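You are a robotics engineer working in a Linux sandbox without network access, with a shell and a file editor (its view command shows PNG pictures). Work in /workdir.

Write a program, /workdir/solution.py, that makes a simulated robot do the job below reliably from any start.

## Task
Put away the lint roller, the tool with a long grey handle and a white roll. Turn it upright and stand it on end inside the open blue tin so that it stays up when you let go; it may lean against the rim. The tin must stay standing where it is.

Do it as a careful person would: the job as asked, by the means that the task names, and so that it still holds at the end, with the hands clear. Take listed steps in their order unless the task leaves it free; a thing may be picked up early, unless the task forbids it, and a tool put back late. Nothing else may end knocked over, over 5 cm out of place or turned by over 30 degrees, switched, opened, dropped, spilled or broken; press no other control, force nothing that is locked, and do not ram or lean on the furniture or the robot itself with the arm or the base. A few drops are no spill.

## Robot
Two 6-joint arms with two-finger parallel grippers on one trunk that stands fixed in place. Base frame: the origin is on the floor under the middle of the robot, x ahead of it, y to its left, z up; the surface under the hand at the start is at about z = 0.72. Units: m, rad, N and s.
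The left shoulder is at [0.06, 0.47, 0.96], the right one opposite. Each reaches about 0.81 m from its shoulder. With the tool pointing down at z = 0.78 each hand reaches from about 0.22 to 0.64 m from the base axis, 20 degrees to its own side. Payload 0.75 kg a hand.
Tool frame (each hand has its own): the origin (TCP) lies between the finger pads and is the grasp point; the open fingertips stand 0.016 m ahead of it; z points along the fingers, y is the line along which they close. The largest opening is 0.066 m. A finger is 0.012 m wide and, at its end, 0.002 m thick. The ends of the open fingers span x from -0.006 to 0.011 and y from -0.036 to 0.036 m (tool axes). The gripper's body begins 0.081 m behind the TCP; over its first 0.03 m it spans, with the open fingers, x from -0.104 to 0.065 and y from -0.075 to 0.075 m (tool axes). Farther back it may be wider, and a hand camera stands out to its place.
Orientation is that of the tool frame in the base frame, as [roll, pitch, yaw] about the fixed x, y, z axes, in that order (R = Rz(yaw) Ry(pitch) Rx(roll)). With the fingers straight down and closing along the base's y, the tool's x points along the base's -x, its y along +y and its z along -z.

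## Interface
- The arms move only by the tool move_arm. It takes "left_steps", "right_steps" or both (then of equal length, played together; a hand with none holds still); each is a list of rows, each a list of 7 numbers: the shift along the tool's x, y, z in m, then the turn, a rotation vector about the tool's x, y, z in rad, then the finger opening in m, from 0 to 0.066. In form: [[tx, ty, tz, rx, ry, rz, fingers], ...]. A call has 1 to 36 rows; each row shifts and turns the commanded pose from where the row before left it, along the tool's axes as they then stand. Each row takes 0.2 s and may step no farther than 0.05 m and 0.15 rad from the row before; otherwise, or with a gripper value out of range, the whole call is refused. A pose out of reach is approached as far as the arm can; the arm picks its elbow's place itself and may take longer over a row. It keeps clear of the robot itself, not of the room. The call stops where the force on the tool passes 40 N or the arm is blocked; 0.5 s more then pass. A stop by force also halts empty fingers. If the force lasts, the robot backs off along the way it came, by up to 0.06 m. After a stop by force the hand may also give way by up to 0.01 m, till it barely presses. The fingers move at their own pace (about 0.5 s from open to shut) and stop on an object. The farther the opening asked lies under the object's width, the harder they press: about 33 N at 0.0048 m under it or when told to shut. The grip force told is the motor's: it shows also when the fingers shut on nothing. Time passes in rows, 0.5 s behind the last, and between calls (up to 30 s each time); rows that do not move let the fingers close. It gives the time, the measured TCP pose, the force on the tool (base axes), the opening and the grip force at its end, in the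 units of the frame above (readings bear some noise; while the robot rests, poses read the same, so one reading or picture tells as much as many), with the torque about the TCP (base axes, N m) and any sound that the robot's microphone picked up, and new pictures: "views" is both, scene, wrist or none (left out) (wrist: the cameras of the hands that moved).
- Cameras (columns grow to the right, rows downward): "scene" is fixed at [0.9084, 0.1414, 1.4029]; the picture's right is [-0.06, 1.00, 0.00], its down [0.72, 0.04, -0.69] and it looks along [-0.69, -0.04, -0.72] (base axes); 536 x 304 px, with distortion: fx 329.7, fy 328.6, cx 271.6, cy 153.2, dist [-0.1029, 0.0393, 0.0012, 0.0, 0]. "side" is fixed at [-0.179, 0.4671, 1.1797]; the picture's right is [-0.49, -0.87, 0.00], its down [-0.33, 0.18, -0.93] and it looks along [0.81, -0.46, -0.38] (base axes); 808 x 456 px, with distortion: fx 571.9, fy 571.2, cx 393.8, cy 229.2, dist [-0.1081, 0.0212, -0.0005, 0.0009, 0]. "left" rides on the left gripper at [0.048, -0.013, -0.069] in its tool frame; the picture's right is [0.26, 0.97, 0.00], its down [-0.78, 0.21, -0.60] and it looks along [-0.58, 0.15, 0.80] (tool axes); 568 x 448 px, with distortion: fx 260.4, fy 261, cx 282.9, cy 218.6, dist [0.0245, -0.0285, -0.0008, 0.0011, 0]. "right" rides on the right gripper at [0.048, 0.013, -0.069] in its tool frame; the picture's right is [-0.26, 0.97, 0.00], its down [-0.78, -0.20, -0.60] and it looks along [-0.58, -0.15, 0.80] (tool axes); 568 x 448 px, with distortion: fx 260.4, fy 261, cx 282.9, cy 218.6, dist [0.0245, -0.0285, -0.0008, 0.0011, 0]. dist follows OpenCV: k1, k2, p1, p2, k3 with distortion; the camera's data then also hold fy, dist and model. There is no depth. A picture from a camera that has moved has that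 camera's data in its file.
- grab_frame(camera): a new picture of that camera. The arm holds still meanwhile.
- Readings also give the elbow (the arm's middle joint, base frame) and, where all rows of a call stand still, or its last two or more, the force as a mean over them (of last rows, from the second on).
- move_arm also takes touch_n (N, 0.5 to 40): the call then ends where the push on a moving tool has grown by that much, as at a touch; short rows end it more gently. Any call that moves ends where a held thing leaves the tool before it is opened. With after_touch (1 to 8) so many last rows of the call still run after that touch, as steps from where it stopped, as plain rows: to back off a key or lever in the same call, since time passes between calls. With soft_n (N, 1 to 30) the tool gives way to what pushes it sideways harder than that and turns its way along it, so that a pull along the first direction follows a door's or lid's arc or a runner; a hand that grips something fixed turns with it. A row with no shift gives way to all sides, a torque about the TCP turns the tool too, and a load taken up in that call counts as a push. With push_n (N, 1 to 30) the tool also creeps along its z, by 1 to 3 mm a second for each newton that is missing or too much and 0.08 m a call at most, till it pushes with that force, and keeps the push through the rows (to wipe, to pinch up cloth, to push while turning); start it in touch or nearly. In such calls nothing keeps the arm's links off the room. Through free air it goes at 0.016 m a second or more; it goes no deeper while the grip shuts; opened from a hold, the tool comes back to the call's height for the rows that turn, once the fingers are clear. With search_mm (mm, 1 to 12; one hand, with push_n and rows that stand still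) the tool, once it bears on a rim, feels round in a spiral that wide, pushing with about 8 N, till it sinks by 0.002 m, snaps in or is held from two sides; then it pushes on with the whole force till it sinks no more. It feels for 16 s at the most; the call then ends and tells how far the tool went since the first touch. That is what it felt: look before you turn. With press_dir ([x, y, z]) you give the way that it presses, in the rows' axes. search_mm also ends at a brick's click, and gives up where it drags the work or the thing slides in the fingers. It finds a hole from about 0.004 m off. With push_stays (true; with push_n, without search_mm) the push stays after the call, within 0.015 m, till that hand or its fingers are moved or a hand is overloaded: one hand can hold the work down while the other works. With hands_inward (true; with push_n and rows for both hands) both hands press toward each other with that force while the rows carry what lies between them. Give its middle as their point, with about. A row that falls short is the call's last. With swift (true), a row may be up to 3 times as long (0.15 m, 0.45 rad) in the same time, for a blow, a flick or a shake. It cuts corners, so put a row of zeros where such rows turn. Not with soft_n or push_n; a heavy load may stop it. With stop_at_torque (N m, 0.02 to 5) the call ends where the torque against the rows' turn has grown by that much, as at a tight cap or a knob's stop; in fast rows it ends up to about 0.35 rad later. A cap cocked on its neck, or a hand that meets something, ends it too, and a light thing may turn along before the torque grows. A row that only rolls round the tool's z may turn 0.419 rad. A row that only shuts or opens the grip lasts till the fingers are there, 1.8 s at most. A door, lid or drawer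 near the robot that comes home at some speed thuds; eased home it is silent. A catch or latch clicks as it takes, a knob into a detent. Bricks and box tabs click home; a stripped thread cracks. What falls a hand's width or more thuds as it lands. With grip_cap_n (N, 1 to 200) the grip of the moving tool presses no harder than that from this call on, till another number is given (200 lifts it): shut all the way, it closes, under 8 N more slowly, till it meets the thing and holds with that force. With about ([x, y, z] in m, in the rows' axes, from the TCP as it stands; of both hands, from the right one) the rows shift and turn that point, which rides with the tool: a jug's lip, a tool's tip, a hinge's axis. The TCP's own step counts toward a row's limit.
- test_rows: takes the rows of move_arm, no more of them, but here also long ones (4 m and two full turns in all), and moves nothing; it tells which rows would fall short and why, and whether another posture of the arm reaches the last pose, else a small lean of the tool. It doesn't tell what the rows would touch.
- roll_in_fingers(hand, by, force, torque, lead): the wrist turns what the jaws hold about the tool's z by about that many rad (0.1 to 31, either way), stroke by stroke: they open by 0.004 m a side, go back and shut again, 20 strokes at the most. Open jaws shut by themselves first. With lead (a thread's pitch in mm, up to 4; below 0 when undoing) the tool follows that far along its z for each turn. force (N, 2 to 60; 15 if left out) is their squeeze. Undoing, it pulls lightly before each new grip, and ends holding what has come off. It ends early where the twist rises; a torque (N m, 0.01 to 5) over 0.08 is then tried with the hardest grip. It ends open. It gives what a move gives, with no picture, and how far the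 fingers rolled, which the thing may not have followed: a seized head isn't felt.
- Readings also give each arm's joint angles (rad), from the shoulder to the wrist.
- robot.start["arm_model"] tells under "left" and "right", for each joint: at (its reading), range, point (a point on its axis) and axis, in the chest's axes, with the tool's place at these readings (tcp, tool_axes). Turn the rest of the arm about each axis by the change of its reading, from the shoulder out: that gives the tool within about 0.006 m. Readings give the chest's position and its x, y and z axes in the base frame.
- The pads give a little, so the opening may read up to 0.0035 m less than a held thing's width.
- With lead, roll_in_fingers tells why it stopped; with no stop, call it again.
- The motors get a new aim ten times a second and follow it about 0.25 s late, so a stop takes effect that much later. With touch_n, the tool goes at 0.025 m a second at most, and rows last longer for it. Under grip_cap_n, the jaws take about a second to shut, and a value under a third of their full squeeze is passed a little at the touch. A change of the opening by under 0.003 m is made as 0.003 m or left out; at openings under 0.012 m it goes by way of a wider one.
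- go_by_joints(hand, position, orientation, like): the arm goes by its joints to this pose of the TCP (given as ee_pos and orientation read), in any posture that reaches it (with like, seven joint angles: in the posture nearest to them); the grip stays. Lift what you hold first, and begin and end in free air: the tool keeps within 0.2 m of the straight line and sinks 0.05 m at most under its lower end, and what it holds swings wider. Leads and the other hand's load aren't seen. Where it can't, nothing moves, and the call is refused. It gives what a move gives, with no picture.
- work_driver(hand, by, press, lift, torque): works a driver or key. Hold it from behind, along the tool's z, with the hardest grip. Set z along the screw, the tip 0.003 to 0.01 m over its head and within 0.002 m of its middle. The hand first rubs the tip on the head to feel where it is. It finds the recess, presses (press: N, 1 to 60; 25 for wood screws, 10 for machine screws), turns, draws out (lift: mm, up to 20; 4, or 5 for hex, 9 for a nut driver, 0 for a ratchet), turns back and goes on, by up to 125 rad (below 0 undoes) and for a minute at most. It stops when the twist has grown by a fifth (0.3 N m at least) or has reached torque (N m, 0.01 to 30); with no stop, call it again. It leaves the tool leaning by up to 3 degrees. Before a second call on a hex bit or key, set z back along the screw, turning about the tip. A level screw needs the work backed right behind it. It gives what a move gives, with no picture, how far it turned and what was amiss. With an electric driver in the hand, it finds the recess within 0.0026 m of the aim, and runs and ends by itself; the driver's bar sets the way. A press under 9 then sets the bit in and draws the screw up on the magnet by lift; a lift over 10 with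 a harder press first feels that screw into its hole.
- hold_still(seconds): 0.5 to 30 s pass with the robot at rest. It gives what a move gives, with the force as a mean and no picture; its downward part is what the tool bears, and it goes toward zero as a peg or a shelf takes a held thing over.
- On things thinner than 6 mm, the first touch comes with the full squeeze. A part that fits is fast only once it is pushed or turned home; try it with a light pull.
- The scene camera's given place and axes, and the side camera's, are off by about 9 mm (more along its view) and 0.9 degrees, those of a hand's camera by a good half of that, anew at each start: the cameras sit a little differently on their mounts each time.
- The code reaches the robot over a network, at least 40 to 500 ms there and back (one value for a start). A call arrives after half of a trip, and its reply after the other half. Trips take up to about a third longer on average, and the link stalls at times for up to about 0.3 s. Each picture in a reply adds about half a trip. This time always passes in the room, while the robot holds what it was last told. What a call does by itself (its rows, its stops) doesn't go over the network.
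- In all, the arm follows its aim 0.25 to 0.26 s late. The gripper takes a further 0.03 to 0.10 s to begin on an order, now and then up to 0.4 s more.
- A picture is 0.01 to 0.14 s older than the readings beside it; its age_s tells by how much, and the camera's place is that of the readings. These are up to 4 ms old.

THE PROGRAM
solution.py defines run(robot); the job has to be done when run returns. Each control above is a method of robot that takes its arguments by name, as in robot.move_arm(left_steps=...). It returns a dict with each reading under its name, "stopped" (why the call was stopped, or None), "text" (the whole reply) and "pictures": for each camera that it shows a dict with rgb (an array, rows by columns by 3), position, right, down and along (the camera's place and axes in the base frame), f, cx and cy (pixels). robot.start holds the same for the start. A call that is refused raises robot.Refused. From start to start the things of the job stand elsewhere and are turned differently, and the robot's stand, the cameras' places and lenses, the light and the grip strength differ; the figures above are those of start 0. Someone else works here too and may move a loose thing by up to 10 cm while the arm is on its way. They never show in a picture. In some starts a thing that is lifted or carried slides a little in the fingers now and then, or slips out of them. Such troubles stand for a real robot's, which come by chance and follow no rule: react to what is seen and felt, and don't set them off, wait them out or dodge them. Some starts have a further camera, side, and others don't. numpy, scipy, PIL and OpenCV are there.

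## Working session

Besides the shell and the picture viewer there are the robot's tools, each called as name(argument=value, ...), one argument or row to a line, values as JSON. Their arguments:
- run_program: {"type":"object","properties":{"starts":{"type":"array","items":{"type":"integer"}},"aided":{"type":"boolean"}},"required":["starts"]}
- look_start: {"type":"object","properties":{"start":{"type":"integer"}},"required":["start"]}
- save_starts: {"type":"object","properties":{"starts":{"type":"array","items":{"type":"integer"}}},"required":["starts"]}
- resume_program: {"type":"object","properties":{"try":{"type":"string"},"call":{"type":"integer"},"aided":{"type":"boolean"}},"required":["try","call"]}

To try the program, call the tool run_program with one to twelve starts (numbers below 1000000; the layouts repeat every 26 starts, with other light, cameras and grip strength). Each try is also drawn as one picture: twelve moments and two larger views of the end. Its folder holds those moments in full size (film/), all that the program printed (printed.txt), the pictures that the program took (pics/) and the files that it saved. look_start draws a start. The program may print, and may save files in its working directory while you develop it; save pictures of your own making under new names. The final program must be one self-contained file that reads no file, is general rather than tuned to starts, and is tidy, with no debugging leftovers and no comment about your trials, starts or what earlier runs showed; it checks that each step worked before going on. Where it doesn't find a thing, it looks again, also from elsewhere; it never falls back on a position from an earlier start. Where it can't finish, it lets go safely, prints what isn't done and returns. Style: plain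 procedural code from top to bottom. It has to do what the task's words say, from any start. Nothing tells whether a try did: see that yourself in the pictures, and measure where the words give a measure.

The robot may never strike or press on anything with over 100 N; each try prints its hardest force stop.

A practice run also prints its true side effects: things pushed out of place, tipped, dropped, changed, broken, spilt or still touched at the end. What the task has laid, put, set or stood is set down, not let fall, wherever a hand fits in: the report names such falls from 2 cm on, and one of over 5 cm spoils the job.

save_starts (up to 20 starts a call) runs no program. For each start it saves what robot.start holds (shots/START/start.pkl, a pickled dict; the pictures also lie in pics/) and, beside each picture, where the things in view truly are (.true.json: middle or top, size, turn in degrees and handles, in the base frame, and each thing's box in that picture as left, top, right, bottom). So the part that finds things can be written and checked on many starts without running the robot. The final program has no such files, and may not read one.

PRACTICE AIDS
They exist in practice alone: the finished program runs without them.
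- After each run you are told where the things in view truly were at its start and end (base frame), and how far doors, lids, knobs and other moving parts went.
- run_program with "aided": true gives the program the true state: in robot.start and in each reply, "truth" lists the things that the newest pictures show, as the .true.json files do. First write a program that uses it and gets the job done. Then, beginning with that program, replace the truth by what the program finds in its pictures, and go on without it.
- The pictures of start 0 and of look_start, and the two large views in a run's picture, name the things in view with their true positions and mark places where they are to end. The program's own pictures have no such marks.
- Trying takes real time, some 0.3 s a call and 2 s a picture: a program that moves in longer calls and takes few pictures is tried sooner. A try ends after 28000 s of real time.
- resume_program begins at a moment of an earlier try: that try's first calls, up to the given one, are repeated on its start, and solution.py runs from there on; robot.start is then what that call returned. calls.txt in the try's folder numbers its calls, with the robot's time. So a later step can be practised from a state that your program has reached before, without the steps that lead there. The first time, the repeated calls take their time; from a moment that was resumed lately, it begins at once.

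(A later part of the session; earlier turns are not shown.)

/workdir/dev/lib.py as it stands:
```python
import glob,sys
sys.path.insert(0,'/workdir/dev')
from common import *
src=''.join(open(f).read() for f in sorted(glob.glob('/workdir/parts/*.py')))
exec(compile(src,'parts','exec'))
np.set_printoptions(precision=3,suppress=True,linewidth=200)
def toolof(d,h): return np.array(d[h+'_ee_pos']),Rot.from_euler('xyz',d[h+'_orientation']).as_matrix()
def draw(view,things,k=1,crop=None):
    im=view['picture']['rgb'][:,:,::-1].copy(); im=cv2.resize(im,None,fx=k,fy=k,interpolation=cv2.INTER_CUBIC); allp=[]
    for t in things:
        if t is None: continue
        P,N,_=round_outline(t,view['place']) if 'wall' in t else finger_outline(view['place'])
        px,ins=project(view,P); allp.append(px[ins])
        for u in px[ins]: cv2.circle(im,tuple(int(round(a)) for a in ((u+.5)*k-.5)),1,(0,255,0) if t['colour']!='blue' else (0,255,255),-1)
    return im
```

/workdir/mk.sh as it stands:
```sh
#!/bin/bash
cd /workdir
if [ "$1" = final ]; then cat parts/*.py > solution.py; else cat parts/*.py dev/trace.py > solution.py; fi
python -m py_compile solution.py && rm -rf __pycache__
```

View /workdir/runs/038_start114/film.png

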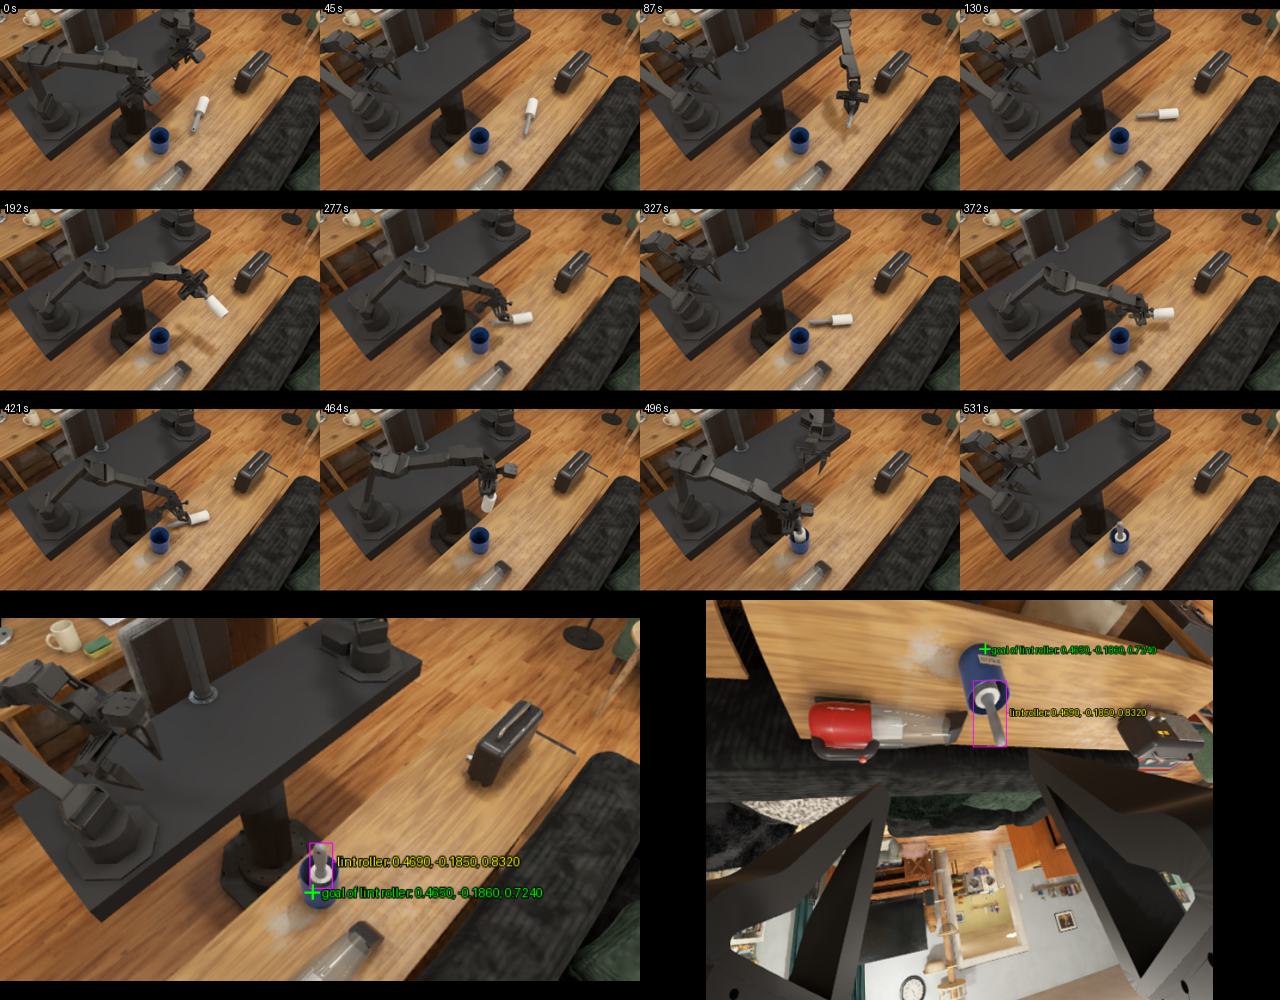

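```bash
cd /workdir && ls runs/038_start114 && head -5 runs/038_start114/calls.txt | cut -c1-200; grep -n -i -E "stop|force" runs/038_start114/calls.txt | cut -c1-220 | head -20; sed -n 88,150p runs/038_start114/calls.txt | cut -c1-140; ls runs/038_start114/film
```

```text
calls.txt
film
film.png
pics
printed.txt
solution.py
1 5.1 s move_arm
2 8.8 s move_arm
3 10.2 s hold_still
4 10.6 s grab_frame
5 11.2 s grab_frame
88 159.5 s grab_frame
89 162.3 s move_arm
90 163.8 s move_arm
91 165.3 s move_arm
92 167.1 s move_arm
93 170.6 s move_arm
94 172.1 s move_arm
95 175.4 s move_arm
96 176.8 s hold_still
97 177.2 s grab_frame
98 177.7 s grab_frame
99 178.3 s grab_frame
100 182.2 s move_arm
101 183.5 s hold_still
102 183.9 s grab_frame
103 184.4 s grab_frame
104 184.9 s grab_frame
105 189.8 s move_arm
106 191.1 s hold_still
107 191.5 s grab_frame
108 192.1 s grab_frame
109 192.6 s grab_frame
110 203.7 s move_arm
111 205.1 s hold_still
112 205.4 s grab_frame
113 205.9 s grab_frame
114 206.4 s grab_frame
115 211.5 s move_arm
116 213.8 s move_arm
117 221.8 s move_arm
118 226.7 s move_arm
119 228.1 s hold_still
120 228.6 s grab_frame
121 229.2 s grab_frame
122 229.7 s grab_frame
123 233.7 s move_arm
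124 235.1 s hold_still
125 235.4 s grab_frame
126 236.0 s grab_frame
127 236.5 s grab_frame
128 239.5 s move_arm
129 241.2 s move_arm
130 242.8 s move_arm
131 244.5 s move_arm
132 246.4 s move_arm
133 250.7 s move_arm
134 252.1 s move_arm
135 259.3 s move_arm
136 260.7 s hold_still
137 261.1 s grab_frame
138 261.6 s grab_frame
139 262.2 s grab_frame
140 262.7 s grab_frame
141 272.2 s move_arm
142 274.5 s move_arm
143 275.7 s move_arm
144 277.1 s hold_still
145 277.4 s grab_frame
146 278.0 s grab_frame
147 278.5 s grab_frame
148 281.2 s move_arm
149 283.5 s move_arm
150 284.8 s hold_still
00_0s.png
01_45s.png
02_87s.png
03_130s.png
04_192s.png
05_277s.png
06_327s.png
07_372s.png
08_421s.png
09_464s.png
10_496s.png
11_531s.png
```

run_program(
  starts=[116,117,118,119,120,121,122,123,124,125,126,127],
)

```text
start 116: the program ran to its end; ended at 263 s after 167 calls; force stops 0; side effects: none; picture: runs/039_start116/film.png
truly, at the start (base frame, m): lint roller middle [0.581, 0.238, 0.746], turned -147.0 degrees; tin pegs top [0.613, -0.086, 0.724], turned -80.0 degrees; pegs tin middle [0.613, -0.086, 0.775], turned -80.0 degrees; radio tuning knob middle [0.678, 0.38, 0.776], turned to 0.0 degrees (shut 0.0, open 270.0); radio volume knob middle [0.682, 0.426, 0.776], turned to 0.0 degrees (shut 0.0, open 270.0)
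truly, at the end (base frame, m): lint roller middle [0.616, -0.081, 0.832], turned -148.0 degrees; tin pegs top [0.613, -0.086, 0.724], turned -80.0 degrees; hand vacuum power button middle [0.576, -0.445, 0.872], slid to -0.0 (shut 0.0, open 0.002)
truly, parts that move: radio tuning knob turns from 0 (shut) to 270 (open) degrees: 0 at the start, 0 to 0 on the way, 0 at the end; radio volume knob turns from 0 (shut) to 270 (open) degrees: 0 at the start, 0 to 0 on the way, 0 at the end; hand vacuum power button slides from 0 (shut) to 2 (open) mm: -0 at the start, -0 to -0 on the way, -0 at the end
The lint roller stands in the tin.

start 117: the program ran to its end; ended at 133 s after 85 calls; force stops 0; side effects: none; picture: runs/039_start117/film.png
truly, at the start (base frame, m): lint roller middle [0.503, 0.148, 0.746], turned 15.0 degrees; pegs tin middle [0.54, -0.041, 0.775], turned -168.0 degrees; radio tuning knob middle [0.456, 0.429, 0.776], turned to 0.0 degrees (shut 0.0, open 270.0); radio middle [0.516, 0.523, 0.816], turned -95.0 degrees; hand vacuum power button middle [0.601, -0.416, 0.872], slid to -0.0 (shut 0.0, open 0.002); hand vacuum middle [0.608, -0.336, 0.796], turned -95.0 degrees
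truly, at the end (base frame, m): lint roller middle [0.537, -0.04, 0.832], turned 127.0 degrees
truly, parts that move: radio tuning knob turns from 0 (shut) to 270 (open) degrees: 0 at the start, 0 to 0 on the way, 0 at the end; hand vacuum power button slides from 0 (shut) to 2 (open) mm: -0 at the start, -0 to -0 on the way, -0 at the end; radio volume knob turns from 0 (shut) to 270 (open) degrees: 0 at the start, 0 to 0 on the way, 0 at the end
The roller is not where it was; looking for it again.
The lint roller stands in the tin.

start 118: the program ran to its end; ended at 113 s after 73 calls; force stops 0; side effects: none; picture: runs/039_start118/film.png
truly, at the start (base frame, m): lint roller middle [0.473, 0.271, 0.746], turned 50.0 degrees; tin pegs top [0.53, 0.015, 0.724], turned -159.0 degrees; radio tuning knob middle [0.549, 0.451, 0.776], turned to 0.0 degrees (shut 0.0, open 270.0); radio volume knob middle [0.547, 0.498, 0.776], turned to 0.0 degrees (shut 0.0, open 270.0); radio middle [0.596, 0.552, 0.816], turned -87.0 degrees; pegs tin middle [0.53, 0.015, 0.775], turned -159.0 degrees
truly, at the end (base frame, m): lint roller middle [0.528, 0.014, 0.832], turned 127.0 degrees
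truly, parts that move: radio tuning knob turns from 0 (shut) to 270 (open) degrees: 0 at the start, 0 to 0 on the way, 0 at the end; radio volume knob turns from 0 (shut) to 270 (open) degrees: 0 at the start, 0 to 0 on the way, 0 at the end; hand vacuum power button slides from 0 (shut) to 2 (open) mm: -0 at the start, -0 to -0 on the way, -0 at the end
The lint roller stands in the tin.

start 119: the program ran to its end; ended at 129 s after 72 calls; force stops 0; side effects: none; picture: runs/039_start119/film.png
truly, at the start (base frame, m): lint roller middle [0.468, 0.124, 0.746], turned -7.0 degrees; tin pegs top [0.439, -0.105, 0.724], turned 97.0 degrees; pegs tin middle [0.439, -0.105, 0.775], turned 97.0 degrees; radio tuning knob middle [0.474, 0.395, 0.776], turned to 0.0 degrees (shut 0.0, open 270.0); radio volume knob middle [0.476, 0.441, 0.776], turned to 0.0 degrees (shut 0.0, open 270.0); radio middle [0.529, 0.491, 0.816], turned -92.0 degrees
truly, at the end (base frame, m): lint roller middle [0.438, -0.103, 0.832], turned 131.0 degrees; tin pegs top [0.439, -0.105, 0.724], turned 97.0 degrees; radio tuning knob middle [0.474, 0.395, 0.776], turned to 0.0 degrees (shut 0.0, open 270.0)
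truly, parts that move: radio tuning knob turns from 0 (shut) to 270 (open) degrees: 0 at the start, 0 to 0 on the way, 0 at the end; radio volume knob turns from 0 (shut) to 270 (open) degrees: 0 at the start, 0 to 0 on the way, 0 at the end; hand vacuum power button slides from 0 (shut) to 2 (open) mm: -0 at the start, -0 to -0 on the way, -0 at the end
The lint roller stands in the tin.

start 120: the program ran to its end; ended at 205 s after 123 calls; force stops 0; side effects: none; picture: runs/039_start120/film.png
truly, at the start (base frame, m): lint roller middle [0.547, 0.13, 0.746], turned -34.0 degrees; tin pegs top [0.432, -0.022, 0.724], turned 101.0 degrees; pegs tin middle [0.432, -0.022, 0.775], turned 101.0 degrees; radio tuning knob middle [0.559, 0.398, 0.776], turned to 0.0 degrees (shut 0.0, open 270.0); radio volume knob middle [0.564, 0.445, 0.776], turned to 0.0 degrees (shut 0.0, open 270.0); radio middle [0.62, 0.491, 0.816], turned -96.0 degrees; hand vacuum power button middle [0.588, -0.44, 0.872], slid to -0.0 (shut 0.0, open 0.002); hand vacuum middle [0.597, -0.36, 0.796], turned -96.0 degrees
truly, at the end (base frame, m): lint roller middle [0.43, -0.022, 0.832], turned 131.0 degrees; tin pegs top [0.432, -0.022, 0.724], turned 101.0 degrees
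truly, parts that move: radio tuning knob turns from 0 (shut) to 270 (open) degrees: 0 at the start, 0 to 0 on the way, 0 at the end; radio volume knob turns from 0 (shut) to 270 (open) degrees: 0 at the start, 0 to 0 on the way, 0 at the end; hand vacuum power button slides from 0 (shut) to 2 (open) mm: -0 at the start, -0 to -0 on the way, -0 at the end
The roller is not where it was; looking for it again.
The lint roller stands in the tin.

start 121: the program ran to its end; ended at 127 s after 76 calls; force stops 0; side effects: none; picture: runs/039_start121/film.png
truly, at the start (base frame, m): lint roller middle [0.582, 0.365, 0.746], turned -169.0 degrees; tin pegs top [0.429, -0.018, 0.724], turned -74.0 degrees; pegs tin middle [0.429, -0.018, 0.775], turned -74.0 degrees; radio tuning knob middle [0.511, 0.478, 0.776], turned to 0.0 degrees (shut 0.0, open 270.0); radio volume knob middle [0.51, 0.525, 0.776], turned to 0.0 degrees (shut 0.0, open 270.0); radio middle [0.56, 0.578, 0.816], turned -89.0 degrees
truly, at the end (base frame, m): lint roller middle [0.429, -0.017, 0.832], turned 117.0 degrees; tin pegs top [0.429, -0.018, 0.724], turned -74.0 degrees
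truly, parts that move: radio tuning knob turns from 0 (shut) to 270 (open) degrees: 0 at the start, 0 to 0 on the way, 0 at the end; radio volume knob turns from 0 (shut) to 270 (open) degrees: 0 at the start, 0 to 0 on the way, 0 at the end; hand vacuum power button slides from 0 (shut) to 2 (open) mm: -0 at the start, -0 to -0 on the way, -0 at the end
The lint roller stands in the tin.

start 122: the program ran to its end; ended at 148 s after 84 calls; force stops 0; side effects: none; picture: runs/039_start122/film.png
truly, at the start (base frame, m): lint roller middle [0.39, 0.203, 0.746], turned 48.0 degrees; tin pegs top [0.402, -0.044, 0.724], turned -48.0 degrees; radio tuning knob middle [0.345, 0.417, 0.776], turned to 0.0 degrees (shut 0.0, open 270.0); pegs tin middle [0.402, -0.044, 0.775], turned -48.0 degrees; radio volume knob middle [0.342, 0.464, 0.776], turned to 0.0 degrees (shut 0.0, open 270.0); radio middle [0.389, 0.519, 0.816], turned -86.0 degrees
truly, at the end (base frame, m): lint roller middle [0.401, -0.047, 0.832], turned 144.0 degrees; tin pegs top [0.402, -0.044, 0.724], turned -48.0 degrees; radio tuning knob middle [0.345, 0.417, 0.776], turned to 0.0 degrees (shut 0.0, open 270.0); radio volume knob middle [0.342, 0.464, 0.776], turned to 0.0 degrees (shut 0.0, open 270.0); radio middle [0.389, 0.519, 0.816], turned -86.0 degrees
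truly, parts that move: radio tuning knob turns from 0 (shut) to 270 (open) degrees: 0 at the start, 0 to 0 on the way, 0 at the end; radio volume knob turns from 0 (shut) to 270 (open) degrees: 0 at the start, 0 to 0 on the way, 0 at the end; hand vacuum power button slides from 0 (shut) to 2 (open) mm: -0 at the start, -0 to -0 on the way, -0 at the end
The roller is not where it was; looking for it again.
The lint roller stands in the tin.

start 123: the program ran to its end; ended at 108 s after 71 calls; force stops 0; side effects: none; picture: runs/039_start123/film.png
truly, at the start (base frame, m): lint roller middle [0.433, 0.098, 0.746], turned -7.0 degrees; pegs tin middle [0.531, -0.021, 0.775], turned -81.0 degrees; radio middle [0.589, 0.5, 0.816], turned -88.0 degrees; hand vacuum power button middle [0.615, -0.392, 0.872], slid to -0.0 (shut 0.0, open 0.002); hand vacuum middle [0.613, -0.312, 0.796], turned -88.0 degrees
truly, at the end (base frame, m): lint roller middle [0.531, -0.019, 0.832], turned 129.0 degrees
truly, parts that move: hand vacuum power button slides from 0 (shut) to 2 (open) mm: -0 at the start, -0 to -0 on the way, -0 at the end; radio tuning knob turns from 0 (shut) to 270 (open) degrees: 0 at the start, 0 to 0 on the way, 0 at the end; radio volume knob turns from 0 (shut) to 270 (open) degrees: 0 at the start, 0 to 0 on the way, 0 at the end
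The lint roller stands in the tin.

start 124: the program ran to its end; ended at 112 s after 73 calls; force stops 0; side effects: none; picture: runs/039_start124/film.png
truly, at the start (base frame, m): lint roller middle [0.476, 0.235, 0.746], turned -17.0 degrees; tin pegs top [0.526, -0.011, 0.724], turned -48.0 degrees; pegs tin middle [0.526, -0.011, 0.775], turned -48.0 degrees; radio tuning knob middle [0.353, 0.456, 0.776], turned to 0.0 degrees (shut 0.0, open 270.0); radio volume knob middle [0.348, 0.503, 0.776], turned to 0.0 degrees (shut 0.0, open 270.0); hand vacuum power button middle [0.628, -0.352, 0.872], slid to -0.0 (shut 0.0, open 0.002); radio middle [0.394, 0.56, 0.816], turned -85.0 degrees; hand vacuum middle [0.62, -0.272, 0.796], turned -85.0 degrees
truly, at the end (base frame, m): lint roller middle [0.527, -0.015, 0.832], turned 139.0 degrees; tin pegs top [0.526, -0.011, 0.724], turned -48.0 degrees; radio tuning knob middle [0.353, 0.456, 0.776], turned to 0.0 degrees (shut 0.0, open 270.0); radio volume knob middle [0.348, 0.503, 0.776], turned to 0.0 degrees (shut 0.0, open 270.0); radio middle [0.394, 0.56, 0.816], turned -85.0 degrees
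truly, parts that move: radio tuning knob turns from 0 (shut) to 270 (open) degrees: 0 at the start, 0 to 0 on the way, 0 at the end; radio volume knob turns from 0 (shut) to 270 (open) degrees: 0 at the start, 0 to 0 on the way, 0 at the end; hand vacuum power button slides from 0 (shut) to 2 (open) mm: -0 at the start, -0 to -0 on the way, -0 at the end
The lint roller stands in the tin.

start 125: the program ran to its end; ended at 108 s after 74 calls; force stops 0; side effects: none; picture: runs/039_start125/film.png
truly, at the start (base frame, m): lint roller middle [0.561, 0.201, 0.746], turned -22.0 degrees; tin pegs top [0.487, -0.165, 0.724], turned -27.0 degrees; pegs tin middle [0.487, -0.165, 0.775], turned -27.0 degrees; radio tuning knob middle [0.595, 0.358, 0.776], turned to 0.0 degrees (shut 0.0, open 270.0); radio volume knob middle [0.596, 0.405, 0.776], turned to 0.0 degrees (shut 0.0, open 270.0); radio middle [0.649, 0.455, 0.816], turned -92.0 degrees
truly, at the end (base frame, m): lint roller middle [0.491, -0.164, 0.832], turned 122.0 degrees; tin pegs top [0.487, -0.165, 0.724], turned -27.0 degrees
truly, parts that move: radio tuning knob turns from 0 (shut) to 270 (open) degrees: 0 at the start, 0 to 0 on the way, 0 at the end; radio volume knob turns from 0 (shut) to 270 (open) degrees: 0 at the start, 0 to 0 on the way, 0 at the end; hand vacuum power button slides from 0 (shut) to 2 (open) mm: -0 at the start, -0 to -0 on the way, -0 at the end
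The lint roller stands in the tin.

start 126: the program ran to its end; ended at 211 s after 140 calls; force stops 0; side effects: none; picture: runs/039_start126/film.png
truly, at the start (base frame, m): lint roller middle [0.53, 0.095, 0.746], turned -150.0 degrees; radio tuning knob middle [0.436, 0.376, 0.776], turned to 0.0 degrees (shut 0.0, open 270.0); pegs tin middle [0.451, -0.064, 0.775], turned -99.0 degrees; radio volume knob middle [0.437, 0.422, 0.776], turned to 0.0 degrees (shut 0.0, open 270.0); radio middle [0.489, 0.473, 0.816], turned -91.0 degrees
truly, at the end (base frame, m): lint roller middle [0.453, -0.064, 0.832], turned 147.0 degrees; tin pegs top [0.451, -0.064, 0.724], turned -99.0 degrees; radio tuning knob middle [0.436, 0.376, 0.776], turned to 0.0 degrees (shut 0.0, open 270.0); radio volume knob middle [0.437, 0.422, 0.776], turned to 0.0 degrees (shut 0.0, open 270.0); radio middle [0.489, 0.473, 0.816], turned -91.0 degrees
truly, parts that move: radio tuning knob turns from 0 (shut) to 270 (open) degrees: 0 at the start, 0 to 0 on the way, 0 at the end; radio volume knob turns from 0 (shut) to 270 (open) degrees: 0 at the start, 0 to 0 on the way, 0 at the end; hand vacuum power button slides from 0 (shut) to 2 (open) mm: -0 at the start, -0 to -0 on the way, -0 at the end
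The roller is not where it was; looking for it again.
The lint roller stands in the tin.

start 127: the program ran to its end; ended at 250 s after 155 calls; force stops 0; side effects: none; picture: runs/039_start127/film.png
truly, at the start (base frame, m): lint roller middle [0.419, 0.063, 0.746], turned -99.0 degrees; tin pegs top [0.553, 0.011, 0.724], turned -28.0 degrees; pegs tin middle [0.553, 0.011, 0.775], turned -28.0 degrees; radio tuning knob middle [0.454, 0.39, 0.776], turned to 0.0 degrees (shut 0.0, open 270.0); radio volume knob middle [0.456, 0.437, 0.776], turned to 0.0 degrees (shut 0.0, open 270.0); hand vacuum power button middle [0.608, -0.448, 0.872], slid to -0.0 (shut 0.0, open 0.002); hand vacuum middle [0.612, -0.368, 0.796], turned -93.0 degrees; radio middle [0.509, 0.487, 0.816], turned -93.0 degrees
truly, at the end (base frame, m): lint roller middle [0.555, 0.012, 0.832], turned 176.0 degrees; tin pegs top [0.553, 0.011, 0.724], turned -28.0 degrees; radio tuning knob middle [0.454, 0.39, 0.776], turned to 0.0 degrees (shut 0.0, open 270.0)
truly, parts that move: radio tuning knob turns from 0 (shut) to 270 (open) degrees: 0 at the start, 0 to 0 on the way, 0 at the end; radio volume knob turns from 0 (shut) to 270 (open) degrees: 0 at the start, 0 to 0 on the way, 0 at the end; hand vacuum power button slides from 0 (shut) to 2 (open) mm: -0 at the start, -0 to -0 on the way, -0 at the end
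The roller is not where it was; looking for it again.
The lint roller stands in the tin.
```

```bash
cd /workdir && cp solution.py dev/solution_run039.py && python dev/story.py runs/039_start{116,120,126,127} | cut -c1-200; cat dev/trace.py | head -120; ./mk.sh
```

```text
== runs/039_start116
   
   005 survey tin [ 0.62  -0.086] roller [0.583 0.236] -147
   013_l 020_l 025_l 034_r 
   046 survey tin [ 0.621 -0.087] roller [0.58  0.243] 157
   054_l 061_l 066_l 075_r 082_r 087_r 
   101 survey tin [ 0.619 -0.086] roller [0.514 0.064] 51
   109_r 115_r 120_r 129_l 136_l 144_l 149_l 155_l 160_l 165_l 170_l 
   182 survey tin [ 0.621 -0.081] roller not lying 
== runs/039_start120
   
   005 survey tin [ 0.431 -0.023] roller [0.549 0.126] -34
   014_l 
   024 survey tin [ 0.433 -0.024] roller [0.605 0.122] -34
   032_l 039_l 044_l 053_r 
   065 survey tin [ 0.43  -0.023] roller [0.609 0.112] -39
   074_l 081_l 086_l 095_r 105_r 110_r 115_r 120_r 125_r 
   136 survey tin [ 0.439 -0.018] roller not lying 
== runs/039_start126
   
   005 survey tin [ 0.454 -0.064] roller [0.529 0.094] -149
   013_l 
   022 survey tin [ 0.455 -0.062] roller [0.588 0.114] -150
   030_l 037_l 042_l 051_r 060_r 065_r 
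   080 survey tin [ 0.454 -0.061] roller [0.531 0.163] 53
   088_l 094_l 099_l 104_l 113_r 123_r 128_r 133_r 138_r 143_r 
   154 survey tin [ 0.448 -0.067] roller not lying 
== runs/039_start127
   
   005 survey tin [0.546 0.006] roller [0.41  0.055] -100
   013_l 018_l 025_l 030_l 039_r 
   051 survey tin [0.547 0.006] roller [0.412 0.043] -104
   059_l 
   068 survey tin [0.545 0.006] roller [ 0.402 -0.043] -104
   076_l 083_l 088_l 
   102 survey tin [0.544 0.007] roller [ 0.414 -0.038] -102
   111_l 117_l 122_l 131_r 140_r 145_r 150_r 155_r 160_r 
   171 survey tin [0.539 0.01 ] roller not lying 


# ================= development tracing (not part of the final program)
import pickle as _pk, time as _time
np.set_printoptions(precision=3, suppress=True, linewidth=220)
_NOSIDE = False
_LOG, _OUT = [], []
def _say(*a): _OUT.append(' '.join(str(x) for x in a))
class _Spy:
    def __init__(s, r): s.r = r; s.start = dict(r.start, pictures={c: p for c, p in r.start['pictures'].items() if c != 'side' or not _NOSIDE}); s.Refused = r.Refused; s.keep('start', {}, r.start); s.truth = {}
    def keep(s, name, kw, rep):
        d = {k: v for k, v in rep.items() if k != 'pictures'}
        d['pictures'] = {c: {k: v for k, v in p.items() if k != 'rgb'} for c, p in rep.get('pictures', {}).items()}
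        _LOG.append((name, kw, d))
    def __getattr__(s, name):
        def f(**kw):
            rep = getattr(s.r, name)(**kw); s.keep(name, kw, rep)
            for t in rep.get('truth') or []: s.truth[t['name']] = t
            if rep.get('stopped'): _say('   !! STOP', rep['stopped'][:200])
            if 'out of reach' in rep['text']: _say('   !! SHORT', [l for l in rep['text'].split('\n') if 'out of reach' in l])
            return rep
        return f
_S = {}
def _wrap(name, after):
    f = globals()[name]
    def g(*a, **k):
        pre = _S.get('state') and {h: joints_read(_S['state']['reading'], h) for h in SIDE}
        t0 = _time.process_time(); r = f(*a, **k); after(r, pre, _time.process_time() - t0, *a, **k); return r
    globals()[name] = g
def _hd(): return '#%d %.1f' % (len(_LOG) - 1, _LOG[-1][2].get('clock', 0))
def _a_travel(r, pre, dt, state, hand, target, pace):
    now = joints_read(state['reading'], hand); p = tool_read(state['reading'], hand)
    _say(_hd(), 'travel', hand[0], 'to', arm_pose(hand, target)[0], 'dp', np.round(1000 * (p[0] - arm_pose(hand, target)[0])), 'way', target - pre[hand], 'lead', np.round(1000 * (state['aim'][hand] - now)), 'F %.0f' % np.linalg.norm(state['reading'][hand + '_wrist_force']), 'st %.3f' % np.linalg.norm(wrist_from_shoulder(hand, *p)), 'gap', state['reading'][hand + '_finger_gap'], 'j5', state['reading'][hand + '_joint angles'][4])
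def _tr(): 
    t = _S['state']['robot'].truth; r = t.get('lint roller'); n = t.get('pegs tin')
    return ('TRUE c', r['centre'], 'yaw', r.get('yaw'), 'tilt', r.get('tilt'), 'tin', n and n['centre']) if r else ()
def _rol(r): return ('c', r['place'] + 0.1085 * r['axes'][:, 2], 'ax', r['axes'][:, 2], 'seen', r['seen']) if r else ('None',)
def _a_survey(r, pre, dt, state): _say(_hd(), 'survey %.1fs' % dt, 'tin', r[1] and (r[1]['place'], r[1]['seen']), *_rol(r[2]), *_tr(), 'mounts', list(state['mount']))
def _a_best(r, pre, dt, fits): _S['best'] = r; _S['all'] = [f[2]['seen'] if f[2] else None for f in fits]
def _a_lying(r, pre, dt, state, hand, roller): _say(_hd(), 'lying %.1fs' % dt, *_rol(r[0]), 'err', r[0] and np.round(r[1] * [1e3, 1e3, 1e3, 57, 57, 57], 1), 'all', _S['all'], *_tr())
def _a_held(r, pre, dt, state, hand, grip, enough=30):
    v, tin, rol = _S['best']
    _say(_hd(), 'held %.1fs' % dt, 'grip', r[1], 'end-foot', tin and rol and np.round(1000 * (rol['place'] - tin['place'])), *_rol(rol), 'tin', tin and (tin['place'], tin['seen']), 'all', _S['all'], *_tr())
def _a_plan(r, pre, dt, room, roller, failed): _say('plan %.1fs' % dt, 'cost %.1f' % r['cost'], *([r['hand'], 'shape', np.array(r['shape']) * [1, 57.3, 1], 'side %.0f' % np.degrees(r['sideways']), 'twist %.2f' % r['twist'], 'direct', r['direct'], 'failed', len(failed)] if 'hand' in r else []))
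def _a_fing(r, pre, dt, state, hand, opening): _say(_hd(), 'fingers', hand, opening, state['reading'][hand + '_finger_gap'], state['reading'][hand + '_grip_force'])
def _a_cal(r, pre, dt, state, *a): _S['state'] = state
for _n, _f in dict(turn_joints=_a_travel, survey=_a_survey, best_roller=_a_best, see_on_table=_a_lying, see_held=_a_held, make_plan=_a_plan, set_fingers=_a_fing, calibrate=_a_cal).items(): _wrap(_n, _f)
_MODE = ''
_stand, _mk = stand_in_tin, make_plan
def stand_in_tin(state, room, hand, grip):
    if _MODE != 'onend' or _S.get('staged') or not holding(state, hand): return _stand(state, room, hand, grip)
    _S['staged'] = True
    spot = tool_read(state['reading'], hand)[0] * [1, 1, 0] + TABLE_Z * UP
    post = lambda h: joints_for(hand, *standing_pose(hand, grip, spot, h, 0))
    carry(state, room, hand, grip, post(0.15))
    for h in (0.1, 0.04, 0.012, -0.001):
        grip = present_grip(state, hand, grip); travel(state, hand, post(h), STEADY if h > .03 else GENTLE)
    set_fingers(state, hand, OPEN); _say('STAGED')
    return grip
def make_plan(room, roller, failed):
    global SHIFTING_SHAPES, direct_plan
    if _MODE != 'shape' or _S.get('staged'): return _mk(room, roller, failed)
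    end, axis = roller['place'], roller['axes'][:, 2]; places = laying_places(room); _S['staged'] = True
    G = [o for h in SIDE for o in grasp_options(room, h, end, axis, SHIFTING_SHAPES[-3:], [])]
    p = cheapest(dict(o, cost=o['cost'] + best_laying(room, o['hand'], o['grip'], places)['cost'], direct=False, roller=roller) for o in G)
    if p['cost'] > 60: return _mk(room, roller, failed)
    _a_plan(p, 0, 0, room, roller, failed); return p
_run = run
def run(robot):
    _LOG.clear(); _OUT.clear(); _S.clear()
    if len(robot.start.get('pictures', {})) < 3: robot.start['pictures'] = {c: robot.grab_frame(camera=c)['pictures'][c] for c in ('left', 'right', 'scene', 'side')}
    try: _run(_Spy(robot))
    finally:
        open('trace.txt', 'w').write('\n'.join(_OUT) + '\n'); _pk.dump(_LOG, open('log.pkl', 'wb'))
```

run_program(
  starts=[114,140,166],
  aided=true,
)

```text
start 114: the program ran to its end; ended at 229 s after 133 calls; force stops 2, the hardest at 40 N; side effects: none; picture: runs/040_start114/film.png
truly, at the start (base frame, m): lint roller middle [0.497, 0.074, 0.746], turned 111.0 degrees; tin pegs top [0.465, -0.186, 0.724], turned -89.0 degrees; pegs tin middle [0.465, -0.186, 0.775], turned -89.0 degrees; hand vacuum power button middle [0.626, -0.439, 0.872], slid to -0.0 (shut 0.0, open 0.002); hand vacuum middle [0.626, -0.359, 0.796], turned -90.0 degrees; radio tuning knob middle [0.509, 0.391, 0.776], turned to 0.0 degrees (shut 0.0, open 270.0); radio volume knob middle [0.508, 0.438, 0.776], turned to 0.0 degrees (shut 0.0, open 270.0)
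truly, at the end (base frame, m): lint roller middle [0.465, -0.19, 0.832], turned -131.0 degrees; tin pegs top [0.465, -0.186, 0.724], turned -89.0 degrees
truly, parts that move: hand vacuum power button slides from 0 (shut) to 2 (open) mm: -0 at the start, -0 to -0 on the way, -0 at the end; radio tuning knob turns from 0 (shut) to 270 (open) degrees: 0 at the start, 0 to 0 on the way, 0 at the end; radio volume knob turns from 0 (shut) to 270 (open) degrees: 0 at the start, 0 to 0 on the way, 0 at the end
The lint roller stands in the tin.

start 140: the program ran to its end; ended at 197 s after 129 calls; force stops 0; side effects: none; picture: runs/040_start140/film.png
truly, at the start (base frame, m): lint roller middle [0.497, 0.074, 0.746], turned 111.0 degrees; tin pegs top [0.465, -0.186, 0.724], turned -89.0 degrees; pegs tin middle [0.465, -0.186, 0.775], turned -89.0 degrees; radio tuning knob middle [0.509, 0.391, 0.776], turned to 0.0 degrees (shut 0.0, open 270.0); hand vacuum middle [0.626, -0.359, 0.796], turned -90.0 degrees
truly, at the end (base frame, m): lint roller middle [0.468, -0.187, 0.832], turned 124.0 degrees; tin pegs top [0.465, -0.186, 0.724], turned -89.0 degrees
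truly, parts that move: radio tuning knob turns from 0 (shut) to 270 (open) degrees: 0 at the start, 0 to 0 on the way, 0 at the end; radio volume knob turns from 0 (shut) to 270 (open) degrees: 0 at the start, 0 to 0 on the way, 0 at the end; hand vacuum power button slides from 0 (shut) to 2 (open) mm: -0 at the start, -0 to -0 on the way, -0 at the end
The lint roller stands in the tin.

start 166: the program ran to its end; ended at 170 s after 121 calls; force stops 1, the hardest at 40 N; side effects: none; picture: runs/040_start166/film.png
truly, at the start (base frame, m): lint roller middle [0.497, 0.074, 0.746], turned 111.0 degrees; tin pegs top [0.465, -0.186, 0.724], turned -89.0 degrees; pegs tin middle [0.465, -0.186, 0.775], turned -89.0 degrees; hand vacuum power button middle [0.626, -0.439, 0.872], slid to -0.0 (shut 0.0, open 0.002); radio tuning knob middle [0.509, 0.391, 0.776], turned to 0.0 degrees (shut 0.0, open 270.0); hand vacuum middle [0.626, -0.359, 0.796], turned -90.0 degrees
truly, at the end (base frame, m): lint roller middle [0.466, -0.189, 0.832], turned -129.0 degrees; tin pegs top [0.465, -0.186, 0.724], turned -89.0 degrees
truly, parts that move: hand vacuum power button slides from 0 (shut) to 2 (open) mm: -0 at the start, -0 to -0 on the way, -0 at the end; radio tuning knob turns from 0 (shut) to 270 (open) degrees: 0 at the start, 0 to 0 on the way, 0 at the end; radio volume knob turns from 0 (shut) to 270 (open) degrees: 0 at the start, 0 to 0 on the way, 0 at the end
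The lint roller stands in the tin.
```

```bash
cd /workdir && ./mk.sh final && for s in 114 166; do echo == $s; grep -n -B4 -A5 "STOP" runs/040_start$s/trace.txt | cut -c1-250; done; python dev/brief.py runs/040_start114 | cut -c1-160
```

```text
== 114
46-#77 131.5 fingers right 0 0.0206 32.9
47-#78 135.1 travel r to [0.463 0.061 0.813] dp [-2.  0. -6.] way [ 0.001 -0.121 -0.003  0.004  0.123  0.006] lead [ -3. -48.  -5.  -4.  -1.   5.] F 14 st 0.579 gap 0.0206 j5 -0.031
48-#79 136.4 travel r to [0.462 0.06  0.802] dp [-0. -0.  2.] way [-0.001 -0.002  0.023 -0.007 -0.029  0.004] lead [ -1. -47.  13.  -5. -17.   5.] F 38 st 0.577 gap 0.0206 j5 -0.031
49-#83 0.0 held 0.7s grip (array([0.12 , 0.008, 0.05 ]), array([-0.904, -0.016, -0.427])) end-foot [ 96. 338.  92.] c [0.482 0.071 0.81 ] ax [-0.691 -0.722 -0.019] seen [87. 92. 49.] tin (array([ 0.461, -0.188,  0.72 ]), array([66., 80., 78.])) all [
50:   !! STOP stopped in row 18 (right hand): the force on the tool passed its limit at 40 N (the readings are from after the stop); the commanded pose is now the measured one
51-#84 144.5 travel r to [0.487 0.069 0.933] dp [-2.  1. -7.] way [-0.023 -0.183 -0.003  0.01  -0.027  0.957] lead [0. 0. 0. 0. 0. 0.] F 33 st 0.578 gap 0.0206 j5 -0.023
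52-#88 0.0 held 0.7s grip (array([0.125, 0.014, 0.054]), array([-0.89 , -0.035, -0.455])) end-foot [162. 258. 201.] c [0.513 0.059 0.928] ax [-0.997 -0.051  0.052] seen [69. 94. 48.] tin (array([ 0.46 , -0.193,  0.72 ]), array([69., 84., 78.])) all [
53:   !! STOP stopped in row 13 (right hand): the force on the tool passed its limit at 40 N (the readings are from after the stop); the commanded pose is now the measured one
54-#89 151.7 travel r to [0.502 0.061 1.034] dp [ -5.   8. -49.] way [-0.03  -0.146 -0.003  0.01  -0.038  0.919] lead [0. 0. 0. 0. 0. 0.] F 10 st 0.578 gap 0.0206 j5 -0.009
55-#93 0.0 held 0.7s grip (array([0.131, 0.013, 0.054]), array([-0.895, -0.047, -0.443])) end-foot [165. 213. 232.] c [0.524 0.049 0.979] ax [-0.93   0.272  0.249] seen [19. 94. 47.] tin (array([ 0.46 , -0.193,  0.72 ]), array([76., 84., 78.])) all [
56-#94 159.5 travel r to [0.497 0.069 1.063] dp [-1.  4.  2.] way [-0.001 -0.1   -0.003  0.004 -0.048  0.756] lead [ -4. -42.   1.   1.  -4.   4.] F 39 st 0.580 gap 0.0206 j5 -0.003
57-#95 161.9 travel r to [0.496 0.069 0.983] dp [-1.  0. -0.] way [-0.004  0.004  0.259 -0.002 -0.255  0.   ] lead [ -4.   4.  10.   5. -11.  -1.] F 10 st 0.552 gap 0.0206 j5 -0.01
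58-#96 166.7 travel r to [0.485 0.055 0.985] dp [ 2. -3. -6.] way [-0.004 -0.109  0.298  0.01  -0.372  0.905] lead [ -1. -42.   6.   5. -11.  -3.] F 29 st 0.508 gap 0.0206 j5 -0.01
== 166
45-#76 99.2 travel r to [0.467 0.062 0.755] dp [-1. -2. -7.] way [ 0.004 -0.015 -0.003 -0.013  0.029 -0.001] lead [  3. -51.   0.  -4.  -3.   1.] F 9 st 0.579 gap 0.033 j5 -0.058
46-#77 100.1 travel r to [0.465 0.06  0.743] dp [-0.  2.  2.] way [ 0.    -0.005  0.029 -0.    -0.038 -0.003] lead [  1. -50.  11.   4.  -8.  -5.] F 40 st 0.577 gap 0.033 j5 -0.066
47-#78 101.7 fingers right 0 0.0214 32.8
48-#79 104.7 travel r to [0.465 0.062 0.814] dp [-1.  0. -4.] way [ 0.001 -0.117 -0.003  0.007  0.123 -0.001] lead [ -1. -60.   5.  -1.  -3.   3.] F 11 st 0.578 gap 0.0214 j5 -0.054
49:   !! STOP stopped in row 2 (right hand): the force on the tool passed its limit at 40 N (the readings are from after the stop); the commanded pose is now the measured one
50-#80 106.1 travel r to [0.465 0.061 0.806] dp [1. 1. 3.] way [-0.001 -0.003  0.024 -0.005 -0.029  0.006] lead [0. 0. 0. 0. 0. 0.] F 20 st 0.575 gap 0.0214 j5 -0.063
51-#81 111.2 travel r to [0.488 0.069 0.932] dp [0. 2. 7.] way [-0.023 -0.177 -0.003  0.02  -0.016  0.943] lead [ -4. -31.  -3.   5.  -3.  -3.] F 27 st 0.576 gap 0.0214 j5 -0.045
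52-#82 113.3 travel r to [0.479 0.06  0.863] dp [ 1. -1.  6.] way [-0.002  0.015  0.226  0.002 -0.225 -0.009] lead [-1. 14.  5.  5. -7. -3.] F 9 st 0.551 gap 0.0214 j5 -0.045
53-#84 122.8 travel r to [0.481 0.017 0.984] dp [ 2. -4.  4.] way [-0.049 -0.356  0.47   0.045 -0.534  2.063] lead [  2. -25.   0.  -3.  -5.   5.] F 23 st 0.476 gap 0.0211 j5 0.08
54-#85 126.8 travel r to [ 0.467 -0.189  1.021] dp [-2. -3.  9.] way [-0.247 -0.485  0.585 -0.08  -0.094  0.073] lead [  3. -11.   2.   3.  -9.  -3.] F 19 st 0.346 gap 0.0211 j5 -0.134
== runs/040_start114
   #7 survey (array([121, 132,  99,  91]), 'err', array([-1., -1.,  0.])) TRUE c [0.497, 0.074, 0.746] yaw 111.0 tilt 0 
   plan 3.4s cost 11.1 left shape [ 0.131 -20.001 -1. ] side 0 twist -2.54 direct False failed 0
   #13 lying [122  93  85] [-0.4 -0.8 -5.   2.5  1.1 -3. ]
   #19 lying [110  82  75] [-0.8 -0.6 -4.6  2.3  1.  -2.9]
   #24 lying [67 63 70] [-0.3 -0.7 -4.   1.4  0.6 -2.1]
   #27 shut 0.0221 32.9
   #32 held slant -22 st 0.130 gap 0.0221 e-f [-12 370  85] seen [91 52 95] relerr [-1.  6.  1.] tilt 0
   #38 held slant -19 st 0.131 gap 0.0221 e-f [102 334  89] seen [ 88 102  90] relerr [3. 4. 1.] tilt 11
   #43 held slant -18 st 0.129 gap 0.0221 e-f [ 94 336  50] seen [84 99 95] relerr [4. 4. 1.] tilt 11
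   #56 survey (array([129, 123, 132, 106]), 'err', array([ 5., -2.,  0.])) TRUE c [0.485, 0.069, 0.746] yaw 47.0 tilt 18 
   plan 0.3s cost 2.8 right shape [ 0.131 26.002 1. ] side 0 twist -3.04 direct True failed 0
   #63 lying [95 96 99] [ 0.  -1.8 -2.8 -1.4  0.6 -0.8]
   #69 lying [83 97 57] [-0.3 -1.9 -3.1 -1.   0.8 -1.7]
   #74 lying [70 92 36] [ 1.  -2.4 -2.3  0.2 -0.1 -2.5]
   #77 shut 0.0206 32.9
   #83 held slant 25 st 0.130 gap 0.0206 e-f [ 96 338  92] seen [87 92 49] relerr [3. 3. 3.] tilt 18
   !! STOP stopped in row 18 (right hand): the force on the tool passed its limit at 40 N (the readings are from after the stop); the commanded pose is now the 
   #88 held slant 27 st 0.136 gap 0.0206 e-f [162 258 201] seen [69 94 48] relerr [3. 4. 2.] tilt 9
   !! STOP stopped in row 13 (right hand): the force on the tool passed its limit at 40 N (the readings are from after the stop); the commanded pose is now the 
   #89 travel r dp [ -5.   8. -49.] st 0.578
   #93 held slant 26 st 0.142 gap 0.0206 e-f [165 213 232] seen [19 94 47] relerr [4. 4. 0.] tilt 27
   #102 held slant 23 st 0.140 gap 0.0206 e-f [ 13 -23 175] seen [ 35 101  60] relerr [ 0.  3. -1.] tilt 88
   #107 held slant 23 st 0.140 gap 0.0202 e-f [  3  -3 137] seen [61 96 72] relerr [ 0.  3. -1.] tilt 91
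   #112 held slant 23 st 0.140 gap 0.0202 e-f [-1  0 87] seen [45 93 58] relerr [ 1.  1. -2.] tilt 91
   #117 held slant 23 st 0.140 gap 0.0202 e-f [-2  0 37] seen [46 67 37] relerr [ 1.  1. -3.] tilt 90
   #122 held slant 23 st 0.139 gap 0.0202 e-f [-2  0  4] seen [45 54 22] relerr [ 0.  1. -1.] tilt 90
   #133 survey (array([67, 65, 52, 60]), 'err', array([ 1., -1., -1.])) TRUE c [0.465, -0.19, 0.832] yaw -131.0 tilt 90 
   max F (39.0, 0.58)
```

```bash
cd /workdir/dev && cat t_lay.py; echo ------; cat t_mc.py; nproc
```

```text
from lib import *
import pickle
R=pickle.load(open('rooms.pkl','rb'))
for s,(room,rol) in enumerate(R):
    p=make_plan(room,rol,[]); h=p['hand']
    o='%2d %s %s cost %.1f st %.3f sl %.0f fl %d side %.0f'%(s,h[0],'D' if p['direct'] else 'L',p['cost'],p['shape'][0],np.degrees(p['shape'][1]),p['shape'][2],np.degrees(p['sideways']))
    if not p['direct']:
        P=laying_places(room); l=best_laying(room,h,p['grip'],P); ax=l['pose'][1]@p['grip'][1]
        d=direct_plan(room,l['end'],ax,standing_costs(room))
        o+=' near %.3f lay cost %.1f roll at %s yaw %.0f then %s %.1f %s'%(room['near_side'],l['cost'],(l['end']+.06*ax)[:2],np.degrees(np.arctan2(ax[1],ax[0])),d['hand'],d['cost'],np.array(d['shape'])*[1,57.3,1])
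        for c,e,a in sorted(P,key=lambda x:x[0])[:6]: o+='\n        %.1f %s %.0f'%(c,(e+.06*a)[:2],np.degrees(np.arctan2(a[1],a[0])))
    print(o)
------
from lib import *
import time,pickle,os
R=pickle.load(open('rooms.pkl','rb'))
part=int(sys.argv[1]); N=int(sys.argv[2])
for s,(room,rol) in enumerate(R):
    if s%2!=part: continue
    rng=np.random.default_rng(s); n=0
    while n<N:
        d=rng.uniform(.05,.1)*heading(rng.uniform(0,2*np.pi)); ax=turn(UP*rng.uniform(-.12,.12))@level(rol['axes'][:,2])
        c=rol['place']+.1085*rol['axes'][:,2]+d; c[2]=.7455; end=c-.1085*ax
        if clearance(room,roller_balls(end+.03*UP,ax))<.005 or not .35<c[0]<.68: continue
        n+=1
        r=dict(room,near_side=min(room['foot'][0],end[0]+.08*ax[0]))
        t=time.time(); p=make_plan(r,roller_model(end,ax,FREE_DOUBT),[])
        print(s,n,'c',c[:2],'yaw %.0f'%np.degrees(np.arctan2(-ax[1],-ax[0])),'cost %.1f'%p['cost'],*(['D' if p['direct'] else 'L',p['hand'][0],'st %.3f sl %.0f fl %d side %.0f'%(p['shape'][0],np.degrees(p['shape'][1]),p['shape'][2],np.degrees(p['sideways'])),'clr %.3f'%clearance(r,arm_balls(p['hand'],grasp_posture(p,p['roller'],np.zeros(6),0)))] if 'hand' in p else ['X']),'%.1fs'%(time.time()-t),flush=True)
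2
```

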